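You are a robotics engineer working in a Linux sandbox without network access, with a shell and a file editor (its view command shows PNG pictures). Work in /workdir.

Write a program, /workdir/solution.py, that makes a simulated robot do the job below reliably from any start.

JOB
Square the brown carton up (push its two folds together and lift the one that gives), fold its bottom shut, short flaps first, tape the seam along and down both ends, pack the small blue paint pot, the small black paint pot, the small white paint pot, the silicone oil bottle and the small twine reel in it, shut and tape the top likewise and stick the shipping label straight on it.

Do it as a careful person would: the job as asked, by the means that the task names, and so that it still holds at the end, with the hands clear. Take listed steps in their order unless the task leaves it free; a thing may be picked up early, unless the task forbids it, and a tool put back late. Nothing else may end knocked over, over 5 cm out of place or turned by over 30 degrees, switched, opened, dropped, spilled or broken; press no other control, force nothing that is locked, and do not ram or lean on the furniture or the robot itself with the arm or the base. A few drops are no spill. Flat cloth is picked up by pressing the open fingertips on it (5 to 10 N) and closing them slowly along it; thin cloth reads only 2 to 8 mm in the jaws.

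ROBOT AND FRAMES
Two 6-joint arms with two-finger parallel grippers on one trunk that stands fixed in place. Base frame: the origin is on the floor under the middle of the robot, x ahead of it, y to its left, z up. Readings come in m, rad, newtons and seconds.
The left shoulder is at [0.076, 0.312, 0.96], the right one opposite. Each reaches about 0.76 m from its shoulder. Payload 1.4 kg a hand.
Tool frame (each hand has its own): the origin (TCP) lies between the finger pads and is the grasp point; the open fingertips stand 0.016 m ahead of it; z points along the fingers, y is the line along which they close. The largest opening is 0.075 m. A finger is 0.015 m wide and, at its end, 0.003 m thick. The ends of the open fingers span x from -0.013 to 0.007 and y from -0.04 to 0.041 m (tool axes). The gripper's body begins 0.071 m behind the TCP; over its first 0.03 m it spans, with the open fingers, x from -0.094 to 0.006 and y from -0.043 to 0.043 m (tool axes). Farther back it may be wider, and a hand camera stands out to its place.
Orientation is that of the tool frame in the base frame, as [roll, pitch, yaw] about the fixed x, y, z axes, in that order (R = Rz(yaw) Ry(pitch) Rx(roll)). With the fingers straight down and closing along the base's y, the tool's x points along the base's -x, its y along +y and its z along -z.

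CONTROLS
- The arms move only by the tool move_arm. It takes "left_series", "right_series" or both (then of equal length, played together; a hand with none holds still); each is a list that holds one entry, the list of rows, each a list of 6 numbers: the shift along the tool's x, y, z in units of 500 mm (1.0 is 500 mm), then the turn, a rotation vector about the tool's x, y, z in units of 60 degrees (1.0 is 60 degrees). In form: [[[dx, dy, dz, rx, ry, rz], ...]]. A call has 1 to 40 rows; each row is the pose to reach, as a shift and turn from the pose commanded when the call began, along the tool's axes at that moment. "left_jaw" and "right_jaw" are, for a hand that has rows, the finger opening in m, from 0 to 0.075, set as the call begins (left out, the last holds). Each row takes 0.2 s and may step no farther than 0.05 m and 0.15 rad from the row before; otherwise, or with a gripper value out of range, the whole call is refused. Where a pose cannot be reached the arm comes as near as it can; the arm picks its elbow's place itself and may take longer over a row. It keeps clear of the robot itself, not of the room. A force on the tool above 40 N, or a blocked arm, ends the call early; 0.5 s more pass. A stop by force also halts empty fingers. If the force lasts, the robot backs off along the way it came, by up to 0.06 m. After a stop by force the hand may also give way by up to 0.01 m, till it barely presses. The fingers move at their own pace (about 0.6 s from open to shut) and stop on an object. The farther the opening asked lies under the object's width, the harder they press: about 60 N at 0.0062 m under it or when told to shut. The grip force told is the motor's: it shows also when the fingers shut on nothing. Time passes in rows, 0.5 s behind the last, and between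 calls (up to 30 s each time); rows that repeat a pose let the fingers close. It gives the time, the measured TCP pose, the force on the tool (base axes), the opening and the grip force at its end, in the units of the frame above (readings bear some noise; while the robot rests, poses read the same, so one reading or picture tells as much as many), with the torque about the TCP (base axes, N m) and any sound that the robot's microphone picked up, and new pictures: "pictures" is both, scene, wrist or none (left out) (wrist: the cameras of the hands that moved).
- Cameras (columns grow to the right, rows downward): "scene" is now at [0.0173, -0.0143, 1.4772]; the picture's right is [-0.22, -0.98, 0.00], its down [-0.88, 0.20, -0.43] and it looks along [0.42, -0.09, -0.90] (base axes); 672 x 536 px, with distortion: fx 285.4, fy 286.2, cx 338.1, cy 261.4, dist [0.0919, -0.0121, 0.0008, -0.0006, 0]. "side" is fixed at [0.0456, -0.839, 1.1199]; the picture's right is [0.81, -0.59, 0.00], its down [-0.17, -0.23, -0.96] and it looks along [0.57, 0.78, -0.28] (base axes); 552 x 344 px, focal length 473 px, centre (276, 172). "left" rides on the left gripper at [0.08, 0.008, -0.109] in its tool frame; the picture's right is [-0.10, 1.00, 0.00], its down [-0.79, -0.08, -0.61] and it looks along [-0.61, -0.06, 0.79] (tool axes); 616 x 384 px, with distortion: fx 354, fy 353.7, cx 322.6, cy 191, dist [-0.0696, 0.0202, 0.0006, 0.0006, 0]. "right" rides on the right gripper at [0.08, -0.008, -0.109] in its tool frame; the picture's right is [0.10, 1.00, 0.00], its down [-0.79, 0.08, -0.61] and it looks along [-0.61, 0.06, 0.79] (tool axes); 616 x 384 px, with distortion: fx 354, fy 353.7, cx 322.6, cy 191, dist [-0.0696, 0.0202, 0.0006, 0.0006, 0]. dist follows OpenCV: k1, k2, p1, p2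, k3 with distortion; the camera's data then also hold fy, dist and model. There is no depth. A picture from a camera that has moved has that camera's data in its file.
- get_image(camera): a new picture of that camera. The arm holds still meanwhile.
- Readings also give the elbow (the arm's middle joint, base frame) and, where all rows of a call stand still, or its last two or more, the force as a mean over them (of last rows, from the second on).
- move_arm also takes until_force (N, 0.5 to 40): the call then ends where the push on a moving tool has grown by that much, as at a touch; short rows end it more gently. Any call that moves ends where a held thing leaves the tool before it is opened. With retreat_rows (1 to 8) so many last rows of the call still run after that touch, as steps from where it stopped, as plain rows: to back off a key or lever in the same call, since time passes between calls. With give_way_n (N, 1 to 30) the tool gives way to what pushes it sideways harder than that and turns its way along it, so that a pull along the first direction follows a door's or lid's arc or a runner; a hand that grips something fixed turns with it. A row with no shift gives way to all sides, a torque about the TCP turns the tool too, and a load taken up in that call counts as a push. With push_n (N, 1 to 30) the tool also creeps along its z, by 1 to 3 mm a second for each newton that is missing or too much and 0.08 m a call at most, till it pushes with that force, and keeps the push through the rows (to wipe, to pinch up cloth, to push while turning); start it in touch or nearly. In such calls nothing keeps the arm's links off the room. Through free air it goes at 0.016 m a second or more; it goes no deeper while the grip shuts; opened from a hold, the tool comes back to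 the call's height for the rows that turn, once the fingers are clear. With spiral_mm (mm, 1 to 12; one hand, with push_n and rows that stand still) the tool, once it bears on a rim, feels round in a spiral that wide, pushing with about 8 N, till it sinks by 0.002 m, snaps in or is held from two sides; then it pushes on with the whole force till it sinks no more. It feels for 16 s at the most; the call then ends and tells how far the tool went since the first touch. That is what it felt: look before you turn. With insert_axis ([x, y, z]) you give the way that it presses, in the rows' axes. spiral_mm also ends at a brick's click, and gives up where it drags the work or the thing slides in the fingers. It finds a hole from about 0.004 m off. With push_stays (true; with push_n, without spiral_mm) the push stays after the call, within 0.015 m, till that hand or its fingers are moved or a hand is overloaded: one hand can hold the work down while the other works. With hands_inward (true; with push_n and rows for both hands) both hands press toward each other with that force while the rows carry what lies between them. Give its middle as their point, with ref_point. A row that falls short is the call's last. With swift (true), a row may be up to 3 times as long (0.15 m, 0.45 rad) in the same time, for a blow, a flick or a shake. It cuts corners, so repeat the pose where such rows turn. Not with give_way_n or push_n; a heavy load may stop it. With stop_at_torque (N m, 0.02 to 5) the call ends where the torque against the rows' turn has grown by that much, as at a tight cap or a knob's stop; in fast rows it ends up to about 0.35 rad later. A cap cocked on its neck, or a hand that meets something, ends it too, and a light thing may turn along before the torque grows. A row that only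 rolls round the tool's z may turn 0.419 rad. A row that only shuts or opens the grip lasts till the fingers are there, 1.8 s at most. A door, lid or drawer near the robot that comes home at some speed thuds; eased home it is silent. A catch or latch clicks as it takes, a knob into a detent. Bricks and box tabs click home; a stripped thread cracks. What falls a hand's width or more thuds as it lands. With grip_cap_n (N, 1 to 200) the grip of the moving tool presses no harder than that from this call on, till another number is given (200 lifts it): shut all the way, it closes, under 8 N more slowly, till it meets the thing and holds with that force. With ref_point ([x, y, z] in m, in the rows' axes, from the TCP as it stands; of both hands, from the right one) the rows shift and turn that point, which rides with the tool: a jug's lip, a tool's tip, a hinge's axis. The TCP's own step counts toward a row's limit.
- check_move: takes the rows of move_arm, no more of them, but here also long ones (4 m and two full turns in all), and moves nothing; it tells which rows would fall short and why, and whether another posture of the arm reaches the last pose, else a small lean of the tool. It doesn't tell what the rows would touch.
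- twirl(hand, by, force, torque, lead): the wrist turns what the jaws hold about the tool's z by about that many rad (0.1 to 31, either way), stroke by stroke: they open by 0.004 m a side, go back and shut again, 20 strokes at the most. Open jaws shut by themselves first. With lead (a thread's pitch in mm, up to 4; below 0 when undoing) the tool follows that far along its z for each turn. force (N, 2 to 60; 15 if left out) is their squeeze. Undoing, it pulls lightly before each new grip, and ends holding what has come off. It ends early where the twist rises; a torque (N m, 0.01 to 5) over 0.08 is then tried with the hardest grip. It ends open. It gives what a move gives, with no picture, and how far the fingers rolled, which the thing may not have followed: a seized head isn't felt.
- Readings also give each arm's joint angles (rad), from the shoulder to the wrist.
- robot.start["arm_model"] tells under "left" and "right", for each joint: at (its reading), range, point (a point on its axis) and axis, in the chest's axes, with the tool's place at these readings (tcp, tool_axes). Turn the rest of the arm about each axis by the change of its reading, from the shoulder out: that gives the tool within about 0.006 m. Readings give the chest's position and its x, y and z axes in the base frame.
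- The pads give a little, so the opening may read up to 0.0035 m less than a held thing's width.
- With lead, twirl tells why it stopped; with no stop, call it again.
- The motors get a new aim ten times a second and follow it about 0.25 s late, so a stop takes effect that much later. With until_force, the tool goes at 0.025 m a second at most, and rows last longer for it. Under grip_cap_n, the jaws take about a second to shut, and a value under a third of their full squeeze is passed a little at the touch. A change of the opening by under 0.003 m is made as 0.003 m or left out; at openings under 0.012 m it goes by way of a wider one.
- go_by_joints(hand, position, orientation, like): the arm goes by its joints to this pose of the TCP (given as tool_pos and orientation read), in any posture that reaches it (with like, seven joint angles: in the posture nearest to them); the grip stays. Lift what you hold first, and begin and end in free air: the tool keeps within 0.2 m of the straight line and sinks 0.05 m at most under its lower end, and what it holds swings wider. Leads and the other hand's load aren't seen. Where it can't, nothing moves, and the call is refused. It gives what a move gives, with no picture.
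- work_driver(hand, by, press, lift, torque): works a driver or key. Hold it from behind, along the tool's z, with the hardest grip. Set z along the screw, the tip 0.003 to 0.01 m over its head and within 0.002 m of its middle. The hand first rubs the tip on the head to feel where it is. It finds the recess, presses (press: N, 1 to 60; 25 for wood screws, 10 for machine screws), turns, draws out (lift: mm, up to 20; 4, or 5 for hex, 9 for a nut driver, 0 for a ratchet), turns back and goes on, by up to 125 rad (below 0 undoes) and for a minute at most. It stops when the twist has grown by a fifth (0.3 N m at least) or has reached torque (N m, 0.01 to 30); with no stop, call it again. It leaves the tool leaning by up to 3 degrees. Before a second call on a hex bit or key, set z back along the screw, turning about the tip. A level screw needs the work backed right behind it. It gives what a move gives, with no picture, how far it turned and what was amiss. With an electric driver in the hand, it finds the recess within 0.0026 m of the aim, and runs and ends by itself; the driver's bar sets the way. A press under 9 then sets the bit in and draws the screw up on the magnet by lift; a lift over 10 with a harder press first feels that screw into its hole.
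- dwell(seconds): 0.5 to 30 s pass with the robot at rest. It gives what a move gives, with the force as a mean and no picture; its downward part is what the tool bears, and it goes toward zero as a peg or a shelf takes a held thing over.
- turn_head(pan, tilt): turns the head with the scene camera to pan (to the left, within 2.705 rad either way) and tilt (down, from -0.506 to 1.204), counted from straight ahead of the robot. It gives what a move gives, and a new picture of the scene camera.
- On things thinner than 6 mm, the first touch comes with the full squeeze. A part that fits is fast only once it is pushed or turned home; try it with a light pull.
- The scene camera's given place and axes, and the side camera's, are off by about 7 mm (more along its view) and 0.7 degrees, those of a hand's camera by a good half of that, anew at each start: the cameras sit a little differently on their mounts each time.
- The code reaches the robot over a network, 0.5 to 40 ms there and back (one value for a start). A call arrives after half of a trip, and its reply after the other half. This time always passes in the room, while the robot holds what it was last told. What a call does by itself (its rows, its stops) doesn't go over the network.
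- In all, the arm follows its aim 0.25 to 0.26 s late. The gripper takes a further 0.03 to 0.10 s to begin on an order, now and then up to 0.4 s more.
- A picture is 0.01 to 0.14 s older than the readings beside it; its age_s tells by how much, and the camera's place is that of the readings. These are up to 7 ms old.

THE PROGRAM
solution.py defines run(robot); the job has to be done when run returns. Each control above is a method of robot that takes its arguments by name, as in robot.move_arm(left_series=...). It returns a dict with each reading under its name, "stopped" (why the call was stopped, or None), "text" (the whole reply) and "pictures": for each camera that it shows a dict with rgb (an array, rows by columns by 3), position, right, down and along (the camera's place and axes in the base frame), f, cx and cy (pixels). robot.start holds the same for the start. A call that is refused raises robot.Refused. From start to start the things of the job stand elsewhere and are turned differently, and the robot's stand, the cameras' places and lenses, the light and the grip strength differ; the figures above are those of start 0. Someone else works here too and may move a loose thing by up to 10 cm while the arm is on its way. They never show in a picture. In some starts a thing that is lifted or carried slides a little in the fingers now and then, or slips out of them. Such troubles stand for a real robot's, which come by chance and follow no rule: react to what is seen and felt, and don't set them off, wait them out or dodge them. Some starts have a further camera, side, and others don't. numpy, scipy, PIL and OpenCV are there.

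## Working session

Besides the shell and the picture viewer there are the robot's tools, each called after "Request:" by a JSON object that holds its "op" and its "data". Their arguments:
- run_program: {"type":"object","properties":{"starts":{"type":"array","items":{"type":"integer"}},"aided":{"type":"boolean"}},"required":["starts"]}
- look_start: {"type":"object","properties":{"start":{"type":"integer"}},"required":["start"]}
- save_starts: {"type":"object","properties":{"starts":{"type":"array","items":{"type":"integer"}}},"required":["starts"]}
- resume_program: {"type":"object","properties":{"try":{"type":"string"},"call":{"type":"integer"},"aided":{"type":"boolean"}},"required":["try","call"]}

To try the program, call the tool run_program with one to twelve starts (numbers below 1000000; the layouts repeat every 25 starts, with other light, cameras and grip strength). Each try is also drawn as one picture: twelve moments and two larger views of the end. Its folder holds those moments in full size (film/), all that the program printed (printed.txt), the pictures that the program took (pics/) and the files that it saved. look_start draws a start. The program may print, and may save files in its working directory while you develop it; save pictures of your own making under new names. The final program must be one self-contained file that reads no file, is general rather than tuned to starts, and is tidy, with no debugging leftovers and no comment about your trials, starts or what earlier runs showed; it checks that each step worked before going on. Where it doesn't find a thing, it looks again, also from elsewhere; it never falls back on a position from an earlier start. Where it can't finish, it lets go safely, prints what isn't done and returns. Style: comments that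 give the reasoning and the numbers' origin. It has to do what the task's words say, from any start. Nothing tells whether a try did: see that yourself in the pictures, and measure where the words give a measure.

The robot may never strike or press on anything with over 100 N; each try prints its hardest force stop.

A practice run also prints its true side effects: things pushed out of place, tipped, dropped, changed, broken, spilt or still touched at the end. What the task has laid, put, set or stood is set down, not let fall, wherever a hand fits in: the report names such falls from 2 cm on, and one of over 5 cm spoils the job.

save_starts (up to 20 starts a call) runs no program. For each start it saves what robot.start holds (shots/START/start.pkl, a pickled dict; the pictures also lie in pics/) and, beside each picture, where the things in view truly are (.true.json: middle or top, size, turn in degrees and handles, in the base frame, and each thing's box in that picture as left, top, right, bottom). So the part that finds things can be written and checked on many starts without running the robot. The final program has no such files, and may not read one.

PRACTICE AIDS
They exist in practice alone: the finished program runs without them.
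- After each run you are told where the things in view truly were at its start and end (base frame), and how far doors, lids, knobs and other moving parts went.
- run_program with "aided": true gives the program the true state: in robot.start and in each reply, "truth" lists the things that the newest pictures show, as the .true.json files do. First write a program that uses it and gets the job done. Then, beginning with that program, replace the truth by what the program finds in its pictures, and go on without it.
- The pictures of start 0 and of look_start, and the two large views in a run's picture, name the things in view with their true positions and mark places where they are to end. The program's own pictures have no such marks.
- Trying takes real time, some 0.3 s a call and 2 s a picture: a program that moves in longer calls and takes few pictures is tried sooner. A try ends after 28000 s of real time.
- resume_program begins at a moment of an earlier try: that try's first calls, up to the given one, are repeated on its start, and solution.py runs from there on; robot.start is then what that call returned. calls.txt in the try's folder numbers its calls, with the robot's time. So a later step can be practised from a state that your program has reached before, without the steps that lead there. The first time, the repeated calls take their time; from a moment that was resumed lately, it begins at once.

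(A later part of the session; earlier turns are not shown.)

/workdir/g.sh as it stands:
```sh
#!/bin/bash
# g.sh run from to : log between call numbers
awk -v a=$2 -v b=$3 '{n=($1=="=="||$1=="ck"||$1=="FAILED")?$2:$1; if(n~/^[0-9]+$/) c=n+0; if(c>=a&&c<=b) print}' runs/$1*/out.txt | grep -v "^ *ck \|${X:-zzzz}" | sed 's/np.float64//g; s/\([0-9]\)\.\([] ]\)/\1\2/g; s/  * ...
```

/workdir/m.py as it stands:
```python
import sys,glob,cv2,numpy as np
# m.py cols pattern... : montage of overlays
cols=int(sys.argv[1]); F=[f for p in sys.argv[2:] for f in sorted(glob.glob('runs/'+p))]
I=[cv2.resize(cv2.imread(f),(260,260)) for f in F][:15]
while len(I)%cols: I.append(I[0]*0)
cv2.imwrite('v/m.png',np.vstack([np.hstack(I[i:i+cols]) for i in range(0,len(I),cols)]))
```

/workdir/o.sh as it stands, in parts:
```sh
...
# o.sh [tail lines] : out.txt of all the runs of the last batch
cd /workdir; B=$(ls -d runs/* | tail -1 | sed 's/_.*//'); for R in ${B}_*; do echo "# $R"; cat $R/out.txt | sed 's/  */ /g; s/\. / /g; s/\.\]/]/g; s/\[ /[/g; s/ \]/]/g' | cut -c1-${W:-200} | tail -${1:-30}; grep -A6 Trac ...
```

```bash
cd /workdir && sed -n 135,275p src/p3_things.py; W=200 X="see carton" ./g.sh 117_start26 0 56 | grep -v "^ *[0-9]* C " | head -30
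```

```text
    x, doubt, share = fit(pictures, parts, [0.01, 0.01, 8, *slack], (0.016, 0.01, 0.006, 0.004))
    score = max(picture.best_shift(parts(x), ZERO[None])[1] for picture in pictures)
    return Sighting(pictures, placed(x), shape + x[3:], doubt, share, score)


def search(picture, model, middle, reach, turns=(0,), shape=(), slack=()):
    """The best sighting within reach (along x, y) of a pose, at about one of these turns from it."""
    # A thing looks much the same within 8 cm, so one drawing serves a tile of twice that.
    tiles = [np.linspace(-r, r, 2 * int(np.ceil(r / 0.08)) + 1) for r in reach]
    shifts = np.array(list(itertools.product(*[np.arange(0, 2 * (t[1] - t[0]), 0.003) - (t[1] - t[0])
                                               for t in tiles], [0])))
    found = []
    for x, y, by in itertools.product(tiles[0][1::2], tiles[1][1::2], turns):
        seed = frame(middle[:3, 3] + [x, y, 0], Rz(by) @ middle[:3, :3])
        shift, score = picture.best_shift(model(seed, *shape), shifts)
        found.append((score, moved(seed, shift)))
    found.sort(key=lambda pair: -pair[0])
    return max((measure([picture], model, pose, shape, slack) for _, pose in found[:3]), key=lambda seen: seen.merit)


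def bench_edge(picture):
    """The x at which the bench begins; its edge runs along y."""
    xs, ys = np.arange(0.14, 0.5, 0.003), np.arange(-0.72, 0.3, 0.01)
    pixels = picture.project(cuboid(xs, ys, [TABLE]))
    seen = (picture.at(picture.hidden, pixels) == 0).reshape(len(xs), -1)
    wood = picture.at(picture.layer('bench'), pixels).reshape(len(xs), -1)
    rise = (wood[4:] - wood[:-4]) * seen[4:] * seen[:-4]
    return xs[2 + np.convolve(rise.sum(1), np.ones(3), 'same').argmax()]


def ground(picture, x, y):
    """A level frame on the mat or the bench at x, y, and the share of a disc there that shows it."""
    pixels = picture.project(np.r_[RING[::2] * 0.015, RING * 0.03] + [x, y, TABLE + MAT / 2])
    seen = picture.at(picture.hidden, pixels) == 0
    mat, bench = ((picture.at(picture.layer(colour), pixels) * seen).mean() for colour in ('mat', 'bench'))
    return frame([x, y, TABLE + MAT * (mat > bench)]), max(mat, bench)


# Pan and tilt from which the head sees the whole bench, and two others to look again from.
HEAD, OTHER_HEADS = (-0.35, 1.0), ((0.15, 0.95), (-0.8, 1.0))
BALL = np.r_[RING, RING[:, [2, 0, 1]], RING[:, [1, 2, 0]]]


class Eye:
    """The cameras. Its pictures come with corrected poses and with the arms marked as hidden."""

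    def __init__(self, rig):
        self.rig, self.head, self.bench = rig, None, {}
        self.errors = {name: np.zeros(6) for name in ('scene', 'left', 'right')}
        self.mounts = {arm.name: inv(arm.reading) @ Picture(rig.robot.start['pictures'][arm.name]).told
                       for arm in rig.arms}

    def hand_cameras(self, arm, angles):
        return arm.posture(angles).tools @ self.mounts[arm.name] @ twist(self.errors[arm.name])

    def take(self, camera):
        picture = Picture(self.rig.call('get_image', camera=camera)['pictures'][camera])
        picture.pose = picture.told @ twist(self.errors[camera])
        for arm in self.rig.arms:
            if arm.name == camera:
                picture.pose = self.hand_cameras(arm, arm.angles)[0]
                # The hand is dark, so the dark pixels near its drawing are taken for it too.
                hand = [finger_points(arm.opening, 1), finger_points(arm.opening, -1),
                        HAND_BODY[HAND_BODY[:, 2] > -0.09]]
                drawn = picture.draw([app(arm.pose, part) for part in hand])
                dark = (cv2.dilate(drawn, np.ones((31, 31))) > 0) & (picture.tones[..., 2] < 4.45)
                picture.hidden |= cv2.dilate(drawn | dark, np.ones((7, 7))) > 0
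        for arm in self.rig.arms:
            if arm.name != camera:
                balls = arm.balls(loaded=False)
                balls = balls[app(inv(picture.pose), balls[:, :3])[:, 2] > balls[:, 3] + 0.02]
                picture.hide([ball[:3] + (ball[3] + 0.005) * BALL for ball in balls])
        picture.bench = self.bench[camera] if camera in self.bench else bench_tones([picture])
        return picture

    def scene(self, head=HEAD):
        if head != self.head:
            self.rig.call('turn_head', pan=head[0], tilt=head[1])
            self.head = head
        return self.take('scene')

    def viewpoints(self, arm, points, boxes, count=7):
        """Postures, as unlike as can be, from which the hand's camera sees most of the points."""
        # The ranges keep the hand over the bench and the joints off their stops.
        Q = np.random.default_rng(0).uniform([-1.3, -0.4, 0.6, -1.4, 0.3, -1.9],
                                             [1.5, 1.2, 2.6, 1.4, 2.8, 1.9], (200000, 6))
        cameras = self.hand_cameras(arm, Q)
        seen = (points - cameras[:, None, :3, 3]) @ cameras[:, :3, :3]
        u, v = np.moveaxis(seen[..., :2] / seen[..., 2:].clip(0.01), 2, 0)
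        # The shut fingers fill a wedge at the bottom of the picture.
        share = ((abs(u) < 0.8) & (v > -0.48) & (v < np.minimum(0.35, abs(u) - 0.1))).mean(1)
        # From 33 degrees up, the camera looks over the things that stand beside the points.
        away = np.linalg.norm(seen.mean(1), axis=1)
        good = (share > 0.8) & (away < 0.58) & (cameras[:, 2, 3] - TABLE > 0.55 * away)
        Q = Q[good][arm.room(Q[good], boxes) > 0.04]
        self.candidates = len(Q)  #dev
        if len(Q) < count:
            raise Trouble(f'the {arm.name} camera cannot be brought over the carton')
        chosen = [Q[np.linalg.norm(Q - Q.mean(0), axis=1).argmax()]]
        while len(chosen) < count:
            chosen.append(Q[cdist(Q, chosen).min(1).argmax()])
        return sorted(chosen, key=lambda q: q[0])

    def calibrate(self, flat, scenes, views):
        """Finds the joints' and cameras' errors from pictures of the flat carton, whose size is known.

        views holds (arm, angles, picture). Returns where the carton lies.
        """
        names = list(self.errors)
        for name in names:
            own = scenes if name == 'scene' else [picture for arm, _, picture in views if arm.name == name]
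            self.bench[name] = bench_tones(own, app(flat, np.r_[RING * 0.03, RING * 0.06] + [0, -HALF_WIDTH, 0]))
            for picture in own:
                picture.bench, picture.layers = self.bench[name], {}

        def cameras(x):
            self.errors = dict(zip(names, x[3:21].reshape(3, 6)))
            self.rig.left.zero, self.rig.right.zero = x[21:].reshape(2, 6)
            return ([picture.told @ twist(self.errors['scene']) for picture in scenes]
                    + [self.hand_cameras(arm, angles)[0] for arm, angles, _ in views])

        def placed(x):
            return flat @ frame([x[0], x[1], 0], Rz(x[2]))

        # The cameras' errors are as the robot's description gives them; its 2 to 6 degrees at the
        # hand are shared among the joints, most at the wrist.
        spread = np.r_[0.02, 0.02, 2, 0.007, 0.007, 0.012, [0.012] * 3, 2 * ([0.003] * 3 + [0.006] * 3),
                       2 * [0.02, 0.02, 0.02, 0.035, 0.045, 0.05]]
        x, _, share = fit(scenes + [picture for _, _, picture in views], lambda x: flat_carton(placed(x)),
                          spread, (0.06, 0.04, 0.025, 0.015, 0.008, 0.004), cameras)
        print('  calibration', round(share, 2), (x[3:6] * 1000).round(), np.degrees(x[21:]).round(1))  #dev
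        if share < 0.6:
            self.bench = {}
            cameras(0 * x)
            raise Trouble('the pictures of the flat carton do not agree')
        return placed(x)
== 0 t0 (0s) find the things
 4 see flat carton [0.475 -0.097] 15 0.98 0.94 0.6 e [3 30] 0 
 calibration 0.94 [15 -1 -4] [-0.1 0.6 -0.5 1.2 -1.2 -0.2 0.1 -0.4 0 2 3.5 -0]
 37 see tape gun [0.454 -0.528] 2 1.00 0.85 1.1 e 
 37 see label [0.638 0.096] -9 0.74 0.64 1.1 e [-8 -10 0] 1 
 37 see blue paint pot [0.41 0.069] 0 1.00 0.93 1.5 e [-7 -9] 0 
 37 see black paint pot [0.394 0.145] 0 1.00 0.85 1.4 e [-7 -9] 0 
 37 see white paint pot [0.379 0.221] 0 1.00 0.90 1.3 e [-6 -10] 0 
 37 see oil bottle [0.485 0.118] 0 1.00 0.63 2.0 e [-3 -9] 0 
 37 see twine reel [0.464 0.205] 0 0.72 0.73 1.1 e [-6 -10] 0 
== 37 t80 (99s) make room
 39 see tape gun [0.454 -0.529] 3 1.00 0.85 1.2 e 
 41 see tape gun [0.456 -0.535] 2 0.85 0.66 0.6 e [-8 -12 0] -1 
 56 see tape gun [0.281 -0.727] 5 0.98 0.84 1.2 e [-9 -8 0] 0 
 rest [0.28 -0.73] 5 flat [0.49 -0.195] 0 ((-75, 42, -90), array([0.863, 0.022])) ((62, 45, 90), array([0.302, 0.023])) home [0.455 -0.225]
== 56 t114 (142s) square the carton up
```

```bash
cd /workdir && W=260 X="^(\| C \[" ./g.sh 117_start35 285 605 | grep "gun\|held\|droop\|Could\|STOP\|lost\|heard" | cut -c1-200 | head -50; grep "  rest" runs/117_start35/out.txt | cut -c1-60; python3 m.py 4 '117_start35/o030[3-6]*' '117_start35/o047[5-8]*' '117_start35/o056[0-2]*' '117_start35/o059*' 2>&1 | tail -1
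```

```text
 288 held 39 l [2 68 187] o44 F[-1 3 9] r [43 -59 181] o0 F[0 0 11]
 292 see tape gun [0.219 -0.776] 11 0.97 0.84 1.1 e 
 294 see tape gun [0.213 -0.772] 10 0.85 0.79 0.4 e [-3 -2 0] 0 
 droop [0 4 0] [(0.13), (0.14), (0.17), (0.19), (0.21), (0.23), (0.26), (0.28), (0.23), (0.17), (0.13), (0.1), (0.07)]
 306 held [1 0 0] [0 -0.6 0.1] 0.3 roller moved [11 -1 1] ('e', array([5., 2., -15]), array([6., 1., -15]))
Could not tape the first half of the bottom seam: the gun is not as expected in the hand.
FAILED 306 ['tape_half:1979', 'see_gun_in_hand:1423']
 363 held 39 l [-0 70 187] o44 F[0 2 9] r [38 -61 180] o0 F[0 -0 6]
 367 UNSURE tape gun [0.214 -0.776] 8 0.83 0.77 4.8 e 
 367 see tape gun [0.219 -0.789] 14 0.99 0.85 1.0 e 
 369 see tape gun [0.213 -0.787] 13 0.80 0.76 0.4 e [-3 -4 0] 0 
 droop [0 4 0] [(0.14), (0.16), (0.19), (0.22), (0.24), (0.27), (0.31), (0.31), (0.23), (0.13), (0.1), (0.08), (0.06)]
 381 held [3 0 2] [-0.1 -1 0.1] 0.4 roller moved [8 0 3] ('e', array([3., 3., -10]), array([3., 1., -10]))
 heard 412 snap
 heard 9 1
 462 held 38 l [0 71 187] o44 F[0 2 9]
 464 see tape gun [0.232 -0.779] 10 0.97 0.87 0.9 e 
 466 see tape gun [0.227 -0.776] 10 0.83 0.78 0.4 e [-3 -3 0] 0 
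 droop [0 4 0] [(0.13), (0.14), (0.17), (0.19), (0.21), (0.23), (0.26), (0.29), (0.25), (0.17), (0.13), (0.1), (0.07)]
 478 held [0 0 1] [0.1 0.2 0.1] 0.29 roller moved [13 -1 1] ('e', array([3., 4., -14]), array([5., 1., -13]))
Could not tape the second half of the bottom seam: the gun is not as expected in the hand.
FAILED 478 ['tape_half:1979', 'see_gun_in_hand:1423']
 504 held 38 l [2 73 188] o44 F[2 1 11]
 506 see tape gun [0.23 -0.784] 11 0.98 0.86 0.9 e 
 508 see tape gun [0.224 -0.781] 11 0.82 0.77 0.3 e [-3 -3 0] 1 
 droop [0 4 0] [(0.13), (0.15), (0.18), (0.2), (0.21), (0.24), (0.27), (0.3), (0.24), (0.17), (0.13), (0.09), (0.07)]
 520 held [3 -0 1] [0 -0.6 0] 0.33 roller moved [10 -0 3] ('e', array([4., 3., -11]), array([4., 1., -10]))
Could not tape the second half of the bottom seam: the gun is not as expected in the hand.
FAILED 520 ['tape_half:1979', 'see_gun_in_hand:1423']
 546 held 38 l [1 72 187] o44 F[1 1 9]
 548 see tape gun [0.228 -0.792] 12 0.98 0.86 1.0 e 
 550 see tape gun [0.222 -0.792] 12 0.84 0.78 0.4 e [-3 -6 0] 0 
 droop [0 4 0] [(0.13), (0.14), (0.17), (0.19), (0.21), (0.23), (0.27), (0.29), (0.25), (0.17), (0.12), (0.1), (0.07)]
 562 held [3 0 1] [0 -0.3 0] 0.34 roller moved [11 -0 3] ('e', array([4., 3., -10]), array([4., 1., -10]))
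Could not tape the second half of the bottom seam: the gun is not as expected in the hand.
FAILED 562 ['tape_half:1979', 'see_gun_in_hand:1423']
 588 held 38 l [0 72 188] o44 F[1 1 10]
 590 see tape gun [0.23 -0.804] 13 0.99 0.87 1.0 e 
 592 see tape gun [0.224 -0.803] 12 0.78 0.74 0.4 e [-3 -4 0] 0 
 lost 599 ['right'] 
Could not tape the second half of the bottom seam: a move ended early: stopped in row 7 (right hand): the held thing left the tool; the commanded pose is now the measured one.
FAILED 599 ['tape_half:1975', 'take_gun:1396', 'go:438', 'play:513']
  rest [ 0.22 -0.77] 10 flat [ 0.49 -0.18] 0 ((-75, 42, -90)
```

View /workdir/v/m.png

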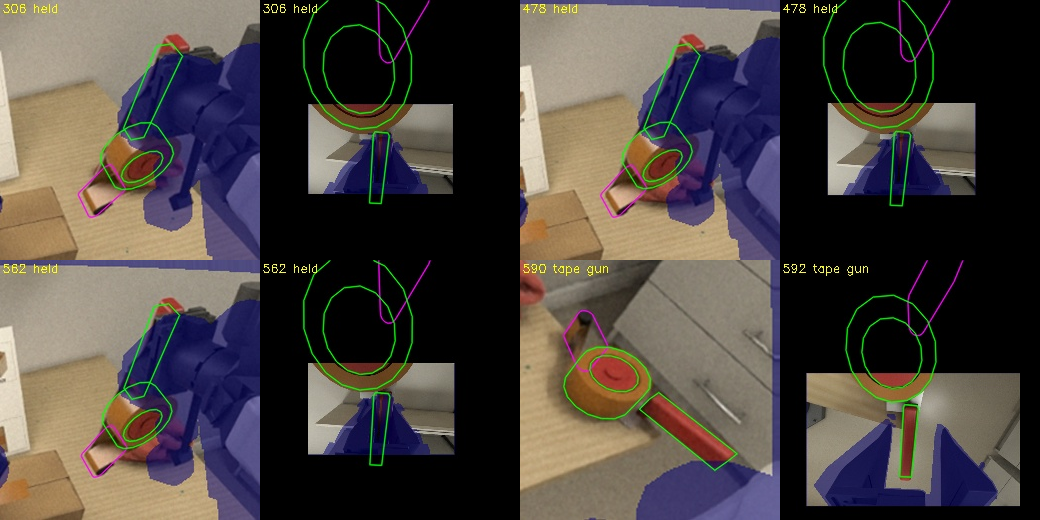

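```bash
cd /workdir && W=420 X="see tape gun\|droop" ./g.sh 117_start42 303 440 | cut -c1-420 | head -44; python3 m.py 4 '117_start42/o03[2-9]*' 2>&1 | tail -1
```

```text
 303 C [0.481 -0.235] -3 [88 47 95 44 95] 0.77 0.91 0.8 e 
== 303 t516 (521s) tape the first half of the bottom seam
 304 C [0.481 -0.235] -3 [88 43 95 44 95] 0.77 0.91 0.8 e 
 far lean (70, 30, -30) [0.17 0.016]
 305 C [0.481 -0.235] -3 [88 42 95 44 95] 0.76 0.91 0.8 e 
 307 C [0.481 -0.235] -3 [88 42 95 44 95] 0.75 0.91 0.8 e [-10 -7] bb=41 fb=37 lb=95 rb=93 lw=88
 311 half r [42 -61 211] o0 F[-2 -0 -0]
 312 C [0.47 -0.233] -6 [88 42 95 44 95] 1.00 0.93 0.6 e [-9 -8] bb=44 fb=37 lb=95 rb=93
 319 down r [21 -64 165] o0 F[1 -1 -0]
 321 UNSURE carton [0.471 -0.234] -6 [88 42 95 90 95] 0.13 0.43 6.8 e [59 -17] bb=41 fb=37 lb=95 rb=93 bt=-2 lw=88
 321 C [0.409 -0.225] -17 [89 41 95 90 95] 0.96 0.89 1.0 e [-3 -8] bb=41 fb=37 lb=95 rb=93 bt=-2 lw=88
 323 C [0.411 -0.226] -16 [88 41 95 90 95] 0.95 0.84 0.8 e [-1 -9] bb=41 fb=37 lb=95 rb=93 bt=-2 lw=88
 335 held 39 l [1 67 183] o44 F[2 -1 12] r [97 -49 167] o0 F[0 -0 -1]
 337 C [0.421 -0.232] -16 [89 90 90 90 90] 0.80 0.77 0.8 e [-5 -8] bb=34 fb=90 lb=95 rb=93 ft=1 lt=-1 lw=90
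 352 held [-1 0 -1] [-0.1 1.4 0.1] 0.6 roller moved [5 -2 -2] ('e', array([-9., -10., 0]), array([-11., -11., 0]))
(1 0 -125 -50) (1 0 -126 -52) (1 -1 -126 -52) (1 -3 -125 -49) (1 1 -125 -37) (1 7 -123 -21) (1 7 -123 -18) (1 5 -123 -14) (1 3 -123 -9) (0 4 -119 -7) (0 7 -120 14) (0 0 -118 22) (0 0 -100 25) (-1 -3 -100 17) (-1 0 -101 19) 370 corner l [-12 72 182] o44 F[0 1 10] r [15 -127 383] o22 F[-1 -0 4]
(-1 2 -97 18) (-1 2 -78 19) (-1 2 -61 19) (-1 2 -44 19) (-1 2 -33 19) (-1 2 -22 19) (-1 2 -13 19) (-1 2 2 19) (-1 2 16 19) (-1 2 22 19) (-1 1 46 19) 383 laid r [19 66 384] o22 F[-1 -2 5]
 heard 0 0
 392 UNSURE carton [0.422 -0.231] -17 [89 90 90 90 90] 0.01 0.31 9.8 e 
 392 C [0.507 -0.239] -30 [92 90 90 90 90] 0.93 0.85 0.7 e 
 end 0
Could not tape the first half of the bottom seam: the tape does not run down the end.
FAILED 395 ['tape_half:1999', 'check_tape:2006']
 398 C [0.507 -0.239] -30 [92 90 90 90 90] 0.92 0.85 0.7 e 
 flaps [90 90 90 90] fb=53 rb=93 bt=1 ft=1
 403 C [0.507 -0.239] -30 [92 90 90 90 90] 0.94 0.85 0.7 e 
 404 C [0.507 -0.239] -30 [92 90 90 90 90] 0.93 0.85 0.7 e 
 407 C [0.507 -0.239] -30 [92 90 90 90 90] 0.91 0.85 0.6 e [-91 43] fb=53 lb=94 rb=93 ft=1 lt=1 lw=88
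 410 wrung l [9 114 142] o0 F[3 4 0] r [30 -121 154] o0 F[-2 -5 -2]
 414 C [0.474 -0.227] 7 [93 90 89 90 90] 0.77 0.83 0.9 e 
 416 C [0.472 -0.229] 9 [93 90 89 90 90] 0.75 0.73 0.9 e [-57 -13] fb=53 lb=94 rb=92 ft=1 lt=1 lw=88
 422 held 36 l [-5 68 167] o44 F[2 -2 9]
 423 SURE carton [0.472 -0.231] 8 [93 90 90 90 90] 0.74 0.64 1.0 e [-104 -18] fb=53 lb=94 rb=92 bt=1 ft=1 lt=1 lw=90
 423 C [0.472 -0.231] 9 [93 90 90 90 90] 0.76 0.64 1.0 e [-104 -18] fb=53 lb=94 rb=92 bt=1 ft=1 lt=1 lw=90
 438 held [1 -0 -0] [-0 -1.9 0.1] 0.68 roller moved [7 1 1] ('e', array([-10., -10., 0]), array([-10., -10., 0]))
(1 -3 -123 -54) (1 -1 -122 -54) (1 -1 -121 -54) (1 -1 -119 -44) (1 2 -118 -31) (1 4 -116 -21) (1 5 -115 -17) (1 4 -114 -11) (0 3 -112 -8) (0 1 -114 10) (0 3 -114 23) (0 4 -94 30) (0 -2 -86 24) (-1 -19 -81 -1) (-1 -15 -82 0) 456 corner l [-6 77 165] o44 F[-0 1 8] r [15 -109 360] o22 F[-0 -0 1]
(-1 6 -80 1) (-1 9 -64 1) (-1 8 -47 2) (-1 5 -34 2) (-1 4 -27 3) (-1 4 -12 3) (-1 2 1 3) (-1 4 11 3) (-1 5 28 3) (-1 4 38 3) 468 laid r [22 58 365] o22 F[-1 -1 4]
 heard 0 0
```

View /workdir/v/m.png

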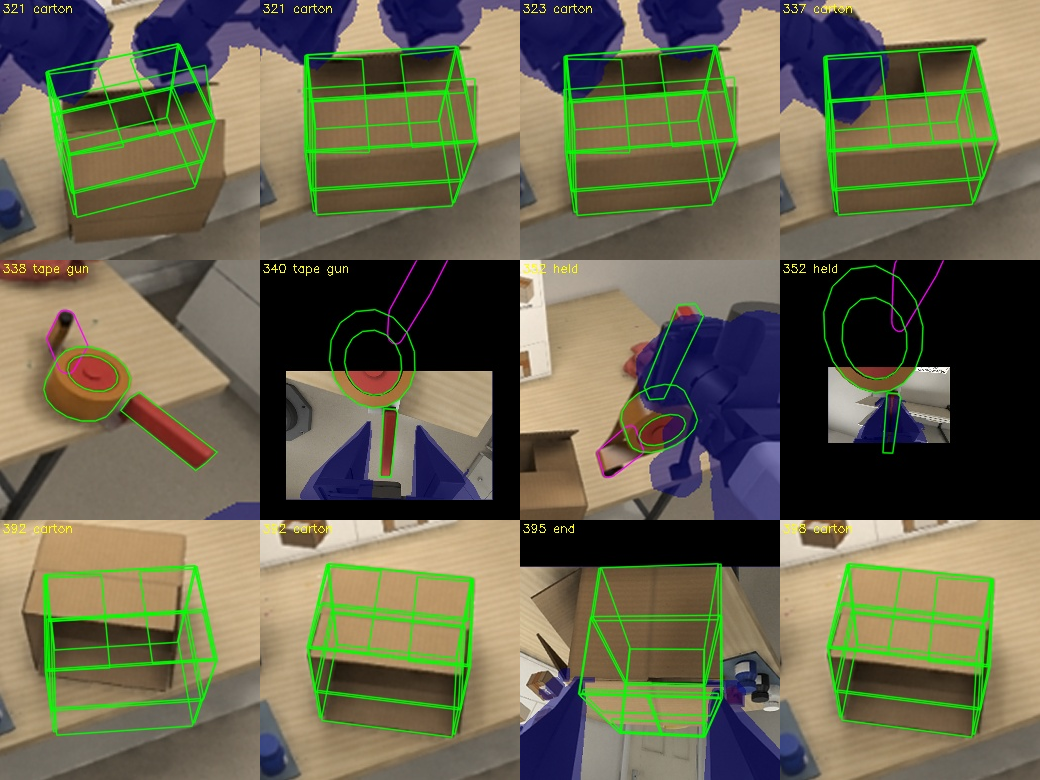

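```bash
cd /workdir && W=420 X="see tape gun\|droop" ./g.sh 117_start45 303 366 | cut -c1-420 | head -24;  W=200 X="see tape gun\|droop" ./g.sh 117_start45 570 612 | head -30; W=200 X="see tape gun\|droop" ./g.sh 117_start45 725 778 | head -34
```

```text
 304 half r [43 -59 212] o0 F[0 0 1]
 305 C [0.433 -0.236] -1 [89 45 95 44 93] 1.00 0.93 0.6 e [13 12] bb=43 fb=42 lb=94 rb=96
 312 down r [-28 -62 137] o0 F[-0 -0 1]
 314 UNSURE carton [0.428 -0.242] -2 [89 45 95 90 93] 0.15 0.30 4.7 e [112 -16] bb=40 fb=42 lb=94 rb=96 bt=-2
 314 C [0.329 -0.216] -23 [88 45 95 90 93] 1.00 0.92 0.7 e [13 10] bb=40 fb=42 lb=94 rb=96 bt=-2
 316 C [0.328 -0.216] -23 [88 45 95 90 93] 0.99 0.83 0.8 e [12 9] bb=40 fb=42 lb=94 rb=96 bt=-2 lw=88
 328 held 39 l [3 70 190] o44 F[1 2 9] r [98 -47 136] o0 F[0 0 0]
 330 C [0.329 -0.217] -22 [87 90 90 90 90] 0.98 0.82 0.7 e [12 9] bb=36 fb=90 lb=94 rb=96 lw=88
 345 held [1 2 3] [0 0.1 0.1] 0.67 roller moved [9 -6 1] ('e', array([20., 2., -11]), array([18., -0., -10]))
(1 1 -129 -51) (1 0 -131 -54) (1 0 -132 -54) (1 -2 -131 -49) (1 -1 -131 -36) (1 3 -130 -23) (1 5 -130 -16) (1 3 -130 -12) (0 5 -127 -9) (0 5 -128 10) (0 2 -128 22) (0 3 -106 25) (-1 -13 -117 4) (-1 -34 -124 -19) 362 corner l [4 71 190] o44 F[1 2 10] r [10 -136 338] o22 F[-1 -1 -4]
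Could not tape the first half of the bottom seam: the roller has run off the top.
FAILED 362 ['tape_half:1986', 'run:1542']
== 571 t885 (1005s) turn the carton over
 572 C [0.459 -0.222] -3 [89 90 90 89 90] 0.84 0.75 0.9 e 
 flip (np.int64(-50), 10, -60) (np.int64(60), 20, 90) [0.139 0.017] [0.112 0.036]
 573 C [0.459 -0.222] -2 [89 90 90 88 90] 0.83 0.75 0.9 e 
 576 C [0.459 -0.223] -2 [89 90 90 88 90] 0.81 0.71 0.8 e [14 10] bb=90 lb=94 rb=96 lt=1 lw=88
 580 flip 0 l [-30 112 109] o0 F[0 8 -0] r [-28 -114 104] o0 F[0 -9 -0]
 581 flip 1 l [39 110 113] o0 F[-2 9 -1] r [44 -116 113] o0 F[-2 -5 0]
 585 C [0.44 -0.221] 0 [89 90 90 90 90] 0.86 0.75 0.8 e 
 end 205 [-0.08 -0.107 0.04] [0.028 -0.107 0.172] [0.004 -0.107 0.144]
Could not turn the carton over: the carton has not come upright.
FAILED 588 ['turn_over:2322']
 591 C [0.433 -0.22] 3 [87 90 90 90 90] 0.90 0.77 1.1 e 
 end 220 [-0.076 -0.107 0.068] [0.06 -0.107 0.172] [0.008 -0.107 0.142]
 595 C [0.434 -0.221] 3 [87 90 90 87 85] 0.93 0.78 1.2 e 
 flaps [90 90 90 85] bb=90 fb=90 lb=94 rb=96 bt=-5 lt=1 lw=88
 600 C [0.435 -0.221] 4 [87 90 90 87 84] 0.92 0.78 1.2 e 
 flip (np.int64(-65), 20, -30) (np.int64(40), 10, 0) [0.204 0.015] [0.138 0.021]
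 601 C [0.436 -0.222] 3 [87 90 90 85 84] 0.95 0.78 1.3 e 
 604 C [0.439 -0.222] 1 [88 90 90 85 84] 0.86 0.73 0.8 e [14 11] lb=94 rb=96 lt=1 lw=88
 608 flip 0 l [-29 110 111] o0 F[-0 8 -0] r [-30 -110 108] o0 F[0 -6 -0]
 609 flip 1 l [37 107 117] o0 F[-3 6 0] r [40 -111 109] o0 F[-2 -7 0]
 725 see twine reel [0.332 0.009] 0 1.00 0.74 1.1 e [8 10] 0 
 728 see twine reel [0.333 0.006] 0 1.00 0.93 0.4 e [9 7] 0 
 grasp right [0.14 0.04]
 734 grip r [2 3 27] o42 F[-0 -2 0]
 737 C [0.434 -0.219] 0 [92 1 1 -11 -1] 1.00 0.69 0.7 e [10 13] lb=90 bt=-7 ft=5 lt=1 lw=88
 744 in r [-28 -2 50] o42 F[-1 0 1]
== 747 t1208 (1299s) fold the top flaps
 748 C [0.432 -0.218] 1 [93 1 0 -10 -1] 1.00 0.84 0.7 e 
 way 1 (-20, 90, (0.01)) [0.808 0.018]
 749 C [0.432 -0.218] 1 [93 2 0 -10 -1] 1.00 0.85 0.7 e 
 751 C [0.432 -0.218] 1 [93 2 0 -10 -1] 0.93 0.56 0.7 e [10 13] fb=90 rb=94 bt=-7 ft=5 lt=1 rt=-2
 756 bent 5.4 r [0 89 161] o22 F[-1 6 8]
 760 left r [3 59 222] o69 F[-0 0 -0]
 761 C [0.434 -0.232] 1 [92 1 22 -10 -2] 0.98 0.59 0.8 e [10 14] fb=90 rb=94 bt=-7 ft=5 lt=1 rt=1
 763 C [0.434 -0.232] 1 [93 1 22 -10 -2] 0.99 0.54 0.9 e [10 14] fb=90 rb=94 bt=-7 ft=5 lt=1 rt=1
 771 56 r [-32 115 197] o73 F[-3 3 25]
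 STOP 775 ['right'] stopped in row 1 (right hand): the force on the tool passed its limit at 40 N (the reading
 DEV 775 right 108mm 22deg [0 0.15 0.09 -0.06 0.33 -0.1] 1 STOP
Could not fold the top flaps: a move ended early: stopped in row 1 (right hand): the force on the tool passed its limit at 40 N (the readings are from after the stop); the commanded pose is now the me
FAILED 775 ['fold_flaps:1914', '<lambda>:1906', 'crease_flap:1822', 'lead:443', 'play:513']
```

```bash
cd /workdir && W=200 X="see tape gun\|droop" ./g.sh 117_start28 545 650 | grep "flip\|end\|Could\| C " | cut -c1-150| head -44; for s in 26 45; do grep "flip" runs/117_start$s/out.txt | sed 's/np.int64//g'; done
```

```text
 546 C [0.451 -0.231] -3 [88 90 90 88 90] 0.96 0.83 0.5 e 
 flip (np.int64(-55), 10, -60) (np.int64(60), 20, 0) [0.113 0.013] [0.127 0.022]
 547 C [0.451 -0.231] -3 [88 90 90 87 90] 0.97 0.83 0.5 e 
 550 C [0.45 -0.231] -3 [88 90 90 87 90] 0.96 0.79 0.5 e [-6 1] bb=90 lb=96 rb=97 lw=88
 554 flip 0 l [-30 112 110] o0 F[-1 9 -1] r [-30 -112 107] o0 F[0 -9 0]
 555 flip 1 l [41 110 110] o0 F[-1 10 1] r [40 -114 115] o0 F[-1 -7 -0]
 559 C [0.442 -0.235] -3 [89 90 90 90 90] 0.98 0.81 0.6 e 
 end 187 [-0.076 -0.107 0.06] [0.028 -0.107 0.172] [0.004 -0.107 0.144]
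Could not turn the carton over: the carton has not come upright.
 565 C [0.442 -0.235] -3 [89 90 90 90 90] 0.98 0.81 0.6 e 
 end 192 [-0.076 -0.107 0.004] [0.024 -0.107 0.172] [0 -0.107 0.142]
 569 C [0.441 -0.235] -2 [88 90 90 88 90] 0.97 0.82 0.5 e 
 574 C [0.442 -0.235] -3 [89 90 90 88 90] 0.97 0.81 0.6 e 
 flip (np.int64(-50), 20, -60) (np.int64(60), 20, 90) [0.286 0.022] [0.152 0.023]
 575 C [0.441 -0.235] -3 [89 90 90 86 90] 0.97 0.82 0.6 e 
 578 C [0.442 -0.236] -3 [89 90 90 86 90] 0.91 0.75 0.6 e [-2 0] bb=90 lb=96 rb=97 lw=88
 582 flip 0 l [-28 115 108] o0 F[0 9 0] r [-30 -114 107] o0 F[-0 -10 -0]
 583 flip 1 l [44 114 109] o0 F[-2 9 1] r [40 -114 117] o0 F[-2 -8 1]
 587 C [0.436 -0.237] -2 [88 90 90 89 90] 0.97 0.82 0.5 e 
 end 183 [-0.02 -0.107 0.116] [0.028 -0.107 0.172] [0.004 -0.107 0.144]
Could not turn the carton over: the carton has not come upright.
 593 C [0.435 -0.237] -2 [88 90 90 89 90] 0.97 0.82 0.5 e 
 end 194 [-0.076 -0.107 0.076] [0.028 -0.107 0.172] [0.004 -0.107 0.144]
 597 C [0.435 -0.237] -1 [88 90 90 88 90] 0.97 0.82 0.5 e 
 602 C [0.436 -0.237] -2 [88 90 90 88 90] 0.97 0.82 0.5 e 
 flip (np.int64(-50), 20, -60) (np.int64(55), 20, 90) [0.26 0.022] [0.168 0.019]
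 603 C [0.435 -0.237] -1 [88 90 90 86 90] 0.97 0.82 0.5 e 
 606 C [0.436 -0.238] -1 [88 90 90 86 90] 0.95 0.76 0.6 e [-3 0] bb=90 lb=96 rb=97 lw=88
 610 flip 0 l [-28 116 106] o0 F[0 9 1] r [-28 -113 108] o0 F[-1 -9 1]
 611 flip 1 l [42 114 107] o0 F[-2 9 2] r [40 -115 116] o0 F[0 -8 0]
 615 C [0.403 -0.238] -1 [88 90 90 89 90] 0.96 0.83 0.5 e 
 end 188 [-0.02 -0.107 0.116] [0.028 -0.107 0.172] [0.004 -0.107 0.144]
Could not turn the carton over: the carton has not come upright.
 621 C [0.403 -0.238] -1 [88 90 90 89 90] 0.96 0.83 0.5 e 
 end 197 [-0.076 -0.107 0.044] [0.028 -0.107 0.172] [0.004 -0.107 0.144]
 625 C [0.403 -0.238] -1 [88 90 90 88 90] 0.96 0.83 0.5 e 
 630 C [0.404 -0.238] -1 [88 90 90 88 90] 0.96 0.83 0.5 e 
 631 C [0.403 -0.238] -1 [88 90 90 86 90] 0.99 0.83 0.5 e 
 634 C [0.403 -0.238] -1 [88 90 90 86 90] 0.98 0.83 0.5 e [-3 1] bb=90 fb=90 lb=96 rb=97 lw=88
 641 C [0.452 -0.233] 4 [88 90 90 86 90] 0.95 0.81 0.5 e 
 flip (np.int64(-60), 20, 90) (np.int64(40), 10, 0) [0.125 0.019] [0.133 0.021]
 642 C [0.452 -0.233] 4 [88 90 90 86 90] 0.96 0.81 0.5 e 
 645 C [0.452 -0.234] 4 [88 90 90 86 90] 0.94 0.79 0.6 e [-5 2] bb=90 lb=96 rb=97 lw=88
 649 flip 0 l [-30 112 110] o0 F[-0 8 -0] r [-30 -111 109] o0 F[1 -6 -0]
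   flip ((-65), 10, -60) ((40), 10, 0) [0.124 0.028] [0.156 0.021]
    469 flip 0 l [-30. 113. 108.] o0 F[ 0.  8. -0.] r [ -32. -114.  100.] o0 F[ 1. -7. -2.]
    470 flip 1 l [ 38. 108. 118.] o0 F[-1.  8.  0.] r [  45. -118.  114.] o0 F[-2. -6.  3.]
   flip ((-50), 10, -60) ((60), 20, 90) [0.139 0.017] [0.112 0.036]
    580 flip 0 l [-30. 112. 109.] o0 F[ 0.  8. -0.] r [ -28. -114.  104.] o0 F[ 0. -9. -0.]
    581 flip 1 l [ 39. 110. 113.] o0 F[-2.  9. -1.] r [  44. -116.  113.] o0 F[-2. -5.  0.]
   flip ((-65), 20, -30) ((40), 10, 0) [0.204 0.015] [0.138 0.021]
    608 flip 0 l [-29. 110. 111.] o0 F[-0.  8. -0.] r [ -30. -110.  108.] o0 F[ 0. -6. -0.]
    609 flip 1 l [ 37. 107. 117.] o0 F[-3.  6.  0.] r [  40. -111.  109.] o0 F[-2. -7.  0.]
```

```bash
cd /workdir && cat src/p2_picture.py; cat t0.py; cat edit.py
```

```text
from p1_arm import *  #dev

# ---------------------------------------------------------------------------------------------
# Pictures
#
# A thing is modelled as a list of parts, each the corners of a convex solid and a colour; later
# parts cover earlier ones, and a part whose colour is None may look anyhow.
# It is found by sliding its drawing over the picture, and measured by
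# fitting the drawing's outlines to the colour edges.
# ---------------------------------------------------------------------------------------------

# Colours are told by (log red/green, log green/blue, log brightness), less the bench's values in
# the same camera. That takes out the camera's colour cast and the light; shade only changes the last.
CARD_TINT = np.array([0.09, 0.115])


def ramp(value, none, full):
    return ((value - none) / (full - none)).clip(0, 1).astype(np.float32)


def card_share(rg, gb, light):
    brown = (rg * CARD_TINT[0] + gb * CARD_TINT[1]) / (CARD_TINT @ CARD_TINT)
    aside = (rg * CARD_TINT[1] - gb * CARD_TINT[0]) / (CARD_TINT @ CARD_TINT)
    return ramp(brown, 0.19, 0.81) * ramp(np.abs(aside) / (0.25 + 0.2 * np.abs(brown)), 2, 1)


def band(value, low, high, soft):
    return ramp(value, low - soft, low) * ramp(value, high + soft, high)


# Typical tones: red (0.9, 0), tape (0.3, 0.55), yellow (0.1, 1.1), blue (-0.4, -0.9), white and
# black (-0.1, -0.2), the mat (-0.22, -0.3). Each ramp lies halfway to the colours next to it.
COLOURS = {
    'card': card_share,
    'bench': lambda rg, gb, light: band(rg, -0.025, 0.05, 0.03) * band(gb, -0.04, 0.07, 0.04),
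    'buff': lambda rg, gb, light: band(rg, -0.03, 0.15, 0.15) * band(gb, 0.03, 0.2, 0.2),
    'red': lambda rg, gb, light: ramp(rg, 0.3, 0.65) * ramp(gb, 0.45, 0.2),
    'tape': lambda rg, gb, light: band(rg, 0.18, 0.45, 0.12) * ramp(gb, 0.17, 0.4),
    'yellow': lambda rg, gb, light: ramp(rg, 0.45, 0.3) * ramp(gb, 0.2, 0.7),
    'blue': lambda rg, gb, light: ramp(gb, -0.4, -0.68),
    'mat': lambda rg, gb, light: band(rg, -0.36, -0.17, 0.07) * band(gb, -0.45, -0.2, 0.12) * ramp(light, -0.1, -0.4),
    'white': lambda rg, gb, light: (band(rg, -0.14, -0.03, 0.07) * ramp(gb, -0.05, -0.13)
                                    * ramp(light, -0.55, 0.0)),
    'black': lambda rg, gb, light: (band(rg, -0.17, 0.0, 0.08) * band(gb, -0.35, -0.08, 0.15)
                                    * ramp(light, -0.6, -1.1)),
}


class Picture:
    """A picture without distortion, with its camera's pose and what is hidden in it."""

    def __init__(self, shot):
        self.focal = np.array([shot['f'], shot.get('fy', shot['f'])])
        self.centre = np.array([shot['cx'], shot['cy']])
        self.told = self.pose = frame(shot['position'], axes(shot['along'], shot['right']))
        rgb = np.asarray(shot['rgb'], np.uint8)
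        self.shape = rows, columns = rgb.shape[:2]
        lens = np.r_[np.c_[np.diag(self.focal), self.centre], [UP]]
        u, v = cv2.initUndistortRectifyMap(lens, np.array(shot.get('dist', [0] * 5), float), None, lens,
                                           (columns, rows), cv2.CV_32FC1)
        rgb = cv2.remap(rgb, u, v, cv2.INTER_CUBIC, borderMode=cv2.BORDER_REPLICATE)
        self.rgb = rgb  #dev
        self.hidden = (u < 2) | (v < 2) | (u > columns - 3) | (v > rows - 3)
        self.hidden[[0, -1]] = self.hidden[:, [0, -1]] = True
        logs = np.log(cv2.GaussianBlur(rgb.astype(np.float32), (0, 0), 0.6) + 4)
        self.tones = np.dstack([logs[..., :2] - logs[..., 1:], logs.mean(2)])
        self.bench, self.layers = ZERO, {}

    def layer(self, colour):
        """For each pixel how much of it has this colour, from 0 to 1."""
        if colour not in self.layers:
            self.layers[colour] = COLOURS[colour](*np.moveaxis(self.tones - self.bench, 2, 0))
        return self.layers[colour]

    def project(self, points, pose=None):
        seen = app(inv(self.pose if pose is None else pose), points)
        return self.centre + self.focal * seen[..., :2] / seen[..., 2:].clip(0.01)

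    def scale(self, parts):
        """Pixels to the metre at the parts."""
        middle = np.concatenate([points for points, _ in parts]).mean(0)
        return self.focal[0] / np.linalg.norm(middle - self.pose[:3, 3])

    @staticmethod
    def at(image, pixels):
        """The image's values at these (column, row) places, interpolated."""
        return map_coordinates(image, [pixels[..., 1], pixels[..., 0]], float, order=1, mode='nearest')

    def draw(self, solids):
        """For each pixel the number of the last solid that covers it, counted from 1."""
        canvas = np.zeros(self.shape, np.uint8)
        for number, points in enumerate(solids, 1):
            hull = cv2.convexHull((self.project(points).clip(-4000, 4000) * 16).astype(np.int32))
            cv2.fillConvexPoly(canvas, hull, number, shift=4)
        return canvas

    def masks(self, parts):
        """For each colour the pixels in which the parts show it, and the pixels that tell nothing."""
        canvas = self.draw([points for points, _ in parts])
        colours = ['background'] + [colour for _, colour in parts]
        masks = {colour: np.array([c == colour for c in colours])[canvas] for colour in colours[1:]}
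        return masks, masks.pop(None, np.zeros(self.shape, bool))

    def hide(self, solids):
        self.hidden |= self.draw(solids) > 0

    def tones_at(self, points):
        """The tones at those of the points that are in view and well lit."""
        pixels = self.project(points)
        pixels = pixels[self.at(self.hidden, pixels) == 0].round().astype(int)
        tones = self.tones[pixels[:, 1], pixels[:, 0]]
        return tones[tones[:, 2] > 4.3]

    def best_shift(self, parts, shifts):
        """Of these shifts of the parts, the one that covers most of their colours, and its score.

        A rim round the parts counts against them where their colours go on beyond the outline.
        """
        masks, unknown = self.masks(parts)
        masks = {colour: mask.astype(np.uint8) for colour, mask in masks.items() if mask.any()}
        if not masks:
            return shifts[0], 0.0
        rims = {colour: (cv2.dilate(mask, np.ones((11, 11))) - mask) * ~unknown for colour, mask in masks.items()}
        x, y, width, height = cv2.boundingRect(sum(masks.values()) + sum(rims.values()))
        middle = np.concatenate([points for points, _ in parts]).mean(0)
        places = self.project(middle + shifts) - self.project(middle) + [x + width // 2, y + height // 2]
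        scores = np.zeros(len(shifts))
        for colour, mask in masks.items():
            kernel = (mask / mask.sum() - 0.7 * rims[colour] / (rims[colour].sum() + 1))[y:y + height, x:x + width]
            seen = np.where(self.hidden, np.float32(0.25), self.layer(colour))
            scores += self.at(cv2.filter2D(seen, -1, kernel, borderType=cv2.BORDER_CONSTANT), places)
        return shifts[scores.argmax()], scores.max() / len(masks)

    def edges(self, parts, reach):
        """Pairs points on the parts' outlines with the colour edges within reach (m) of them.

        Returns the points as weights on the parts' corners, the outline's normals, the edges'
        pixels, and how many points were in view.
        """
        corners = np.concatenate([points for points, _ in parts])
        pixels, (masks, unknown) = self.project(corners), self.masks(parts)
        hidden = self.hidden | unknown
        reach = int(np.clip(reach * self.scale(parts), 3, 50))
        width = max(2, reach // 4)
        offsets = np.arange(-reach - width, reach + width + 1)
        found, in_view, first = [(np.zeros((0, len(corners))), np.zeros((0, 2)), np.zeros((0, 2)))], 0, 0
        drawn = {colour: cv2.GaussianBlur(mask.astype(np.float32), (0, 0), 1) for colour, mask in masks.items()}
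        for points, colour in parts:
            hull = cv2.convexHull(pixels[first:first + len(points)].astype(np.float32), returnPoints=False)
            begin, end = first + hull[:, 0], first + np.roll(hull[:, 0], -1)
            first += len(points)
            if colour is None:
                continue
            # One point to about 6 mm of outline.
            counts = np.ceil(np.linalg.norm(corners[end] - corners[begin], axis=1) / 0.006).astype(int)
            along = np.concatenate([(np.arange(n) + 0.5) / n for n in counts])[:, None]
            begin, end = np.repeat(begin, counts), np.repeat(end, counts)
            weights = np.eye(len(corners))[begin] * (1 - along) + np.eye(len(corners))[end] * along
            spots, normals = self.project(weights @ corners), (pixels[end] - pixels[begin])[:, ::-1] * [1, -1]
            normals /= np.linalg.norm(normals, axis=1, keepdims=True) + 1e-9
            inside, on, outside = (self.at(drawn[colour], spots + k * normals) for k in (-2, 0, 2))
            free = (inside - outside > 0.6) & (on < 0.85) & (self.at(hidden, spots + 3 * normals) == 0)
            free &= self.at(hidden, spots - 2 * normals) == 0
            if not free.any():
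                continue
            weights, spots, normals = weights[free], spots[free], normals[free]
            in_view += len(spots)
            lines = spots[:, None] + normals[:, None] * offsets[:, None]
            step = np.array([[1.0] * width + [0.0] + [-1.0] * width]) / width
            drop = cv2.filter2D(self.at(self.layer(colour), lines), -1, step)
            drop *= cv2.filter2D(self.at(self.hidden, lines), -1, np.ones_like(step)) < 0.5
            # Of two edges the nearer one is preferred; a parabola gives the place between pixels.
            drop = (drop * (1 - 0.3 * (offsets / reach) ** 2))[:, width:-width]
            peak = drop.argmax(1).clip(1, 2 * reach - 1)
            before, top, after = (drop[np.arange(len(peak)), peak + k] for k in (-1, 0, 1))
            good = (top > 0.4) & (np.minimum(before, after) > 0) & (np.maximum(before, after) <= top)
            shift = peak - reach + 0.5 * (before - after) / np.minimum(before - 2 * top + after, -1e-6)
            found.append((weights[good], normals[good], (spots + normals * shift[:, None])[good]))
        return [np.concatenate(column) for column in zip(*found)] + [in_view]


def fit(pictures, model, spread, reaches, cameras=None):
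    """Fits model(x), a list of parts, to the pictures, with x held near 0 by its spread.

    With cameras(x) the pictures' poses are fitted too. Returns x, its standard deviations, and
    the share of the visible outline that has an edge within 2 pixels or 2 mm.
    """
    spread = np.asarray(spread, float)
    x = np.zeros(len(spread))

    def poses(x):
        return cameras(x) if cameras else [picture.pose for picture in pictures]

    def errors(x):
        corners = np.concatenate([points for points, _ in model(x)])
        return np.concatenate([((picture.project(weights @ corners, pose) - pixels) * normals).sum(1)
                               for picture, pose, (weights, normals, pixels, _)
                               in zip(pictures, poses(x), edges)])

    for reach in reaches:
        edges = [picture.edges(model(x), reach) for picture in pictures]
        # Errors beyond a fifth of the reach count less and less.
        tolerance = np.concatenate([np.full(len(found[0]), np.clip(reach * picture.scale(model(x)) / 5, 0.8, 10))
                                    for picture, found in zip(pictures, edges)])
        for _ in range(3):
            error = errors(x)
            slopes = np.array([(errors(x + d) - error) * 1e3 for d in np.diag(spread * 1e-3)]).T
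            weighted = slopes.T * 0.25 / tolerance ** 2 / (1 + (error / tolerance) ** 2) ** 2
            doubt = np.linalg.inv(weighted @ slopes + np.eye(len(x)))
            x = x - spread * (doubt @ (weighted @ error + x / spread))
        for picture, pose in zip(pictures, poses(x)):
            picture.pose = pose
    near = max(2, 0.002 * min(picture.scale(model(x)) for picture in pictures))
    in_view = sum(found[3] for found in edges)
    return x, spread * np.sqrt(np.diag(doubt)), (np.abs(errors(x)) < near).sum() / max(in_view, 8)


def bench_tones(pictures, on_card=None):
    """The bench's tones in one camera's pictures.

    They lie a known step from the carton's, which are read at the points on_card. Without such
    points they are the commonest tones that have that brown beside them.
    """
    places = np.mgrid[0.38:0.7:0.006, -0.7:0.4:0.006].reshape(2, -1).T
    tones = np.concatenate([picture.tones_at(np.c_[places, np.full(len(places), TABLE)]) for picture in pictures])
    if on_card is None:
        bins = np.arange(-0.15, 0.6, 0.005)
        count = cv2.GaussianBlur(np.histogram2d(tones[:, 0], tones[:, 1], [bins, bins])[0], (0, 0), 2.5)
        i, j = (CARD_TINT / 0.005).round().astype(int)
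        both = count[:-i, :-j] + np.minimum(count[i:, j:], 2 * count[:-i, :-j])
        tint = bins[list(np.unravel_index(both.argmax(), both.shape))] + 0.0025
    else:
        tint = np.median(np.concatenate([picture.tones_at(on_card) for picture in pictures]), axis=0)[:2] - CARD_TINT
    near = np.linalg.norm(tones[:, :2] - tint, axis=1) < 0.04
    return np.median(tones[near], axis=0) if near.any() else ZERO
import sys,pickle,numpy as np,glob
S={'__name__':'sol'}; exec(compile(open('/workdir/solution.py').read(),'solution.py','exec'),S); globals().update({k:v for k,v in S.items() if k[0]!='_'}); unpack_=S['unpack_']
class Fake:
    class Refused(Exception): pass
    start=pickle.load(open('/workdir/shots/0/start.pkl','rb'))
def load(f):
    j=Job(Fake); c=pickle.load(open(glob.glob('/workdir/runs/'+f)[0],'rb'))
    for o,s in zip(parts_(j),c['state']): o.__dict__.update(unpack_(s))
    D.job=j; return j
"""helpers for editing the sources"""
import re,glob
def files(): return sorted(glob.glob('/workdir/src/*.py'))
def sub(old,new,count=1):
    hits=[f for f in files() if old in open(f).read()]
    assert len(hits)==1,(len(hits),old[:70])
    s=open(hits[0]).read(); assert count==0 or s.count(old)==count,(s.count(old),old[:70]); open(hits[0],'w').write(s.replace(old,new))
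def put(name,text,cls=None,after=None):
    """replace def name (or insert after def `after`); empty text deletes"""
    hits=[]; text=text.lstrip("\n")
    for f in files():
        if f.endswith('dev.py'): continue
        s=open(f).read(); a=s.find(f'class {cls}') if cls else 0
        if a<0: continue
        ind='    ' if (text.startswith(' ') or cls or not text) else ''
        m=re.compile(rf'^(?:{ind}@\w+\n)?{ind}def {after or name}\(',re.M).search(s,a)
        if m:
            e=re.compile(rf'\n\n+(?= {{0,{len(ind)}}}[^ \n])|\n*\Z').search(s,m.end()); hits.append((f,s,m.start(),e))
    assert len(hits)==1,(name,len(hits))
    f,s,a,e=hits[0]; text=text.strip('\n'); gap='\n\n' if text.startswith(' ') else '\n\n\n'
    if after: s=s[:e.start()]+gap+text+s[e.start():]
    elif text: s=s[:a]+text+s[e.start():]
    else: s=s[:a]+s[e.end():]
    open(f,'w').write(s)
```

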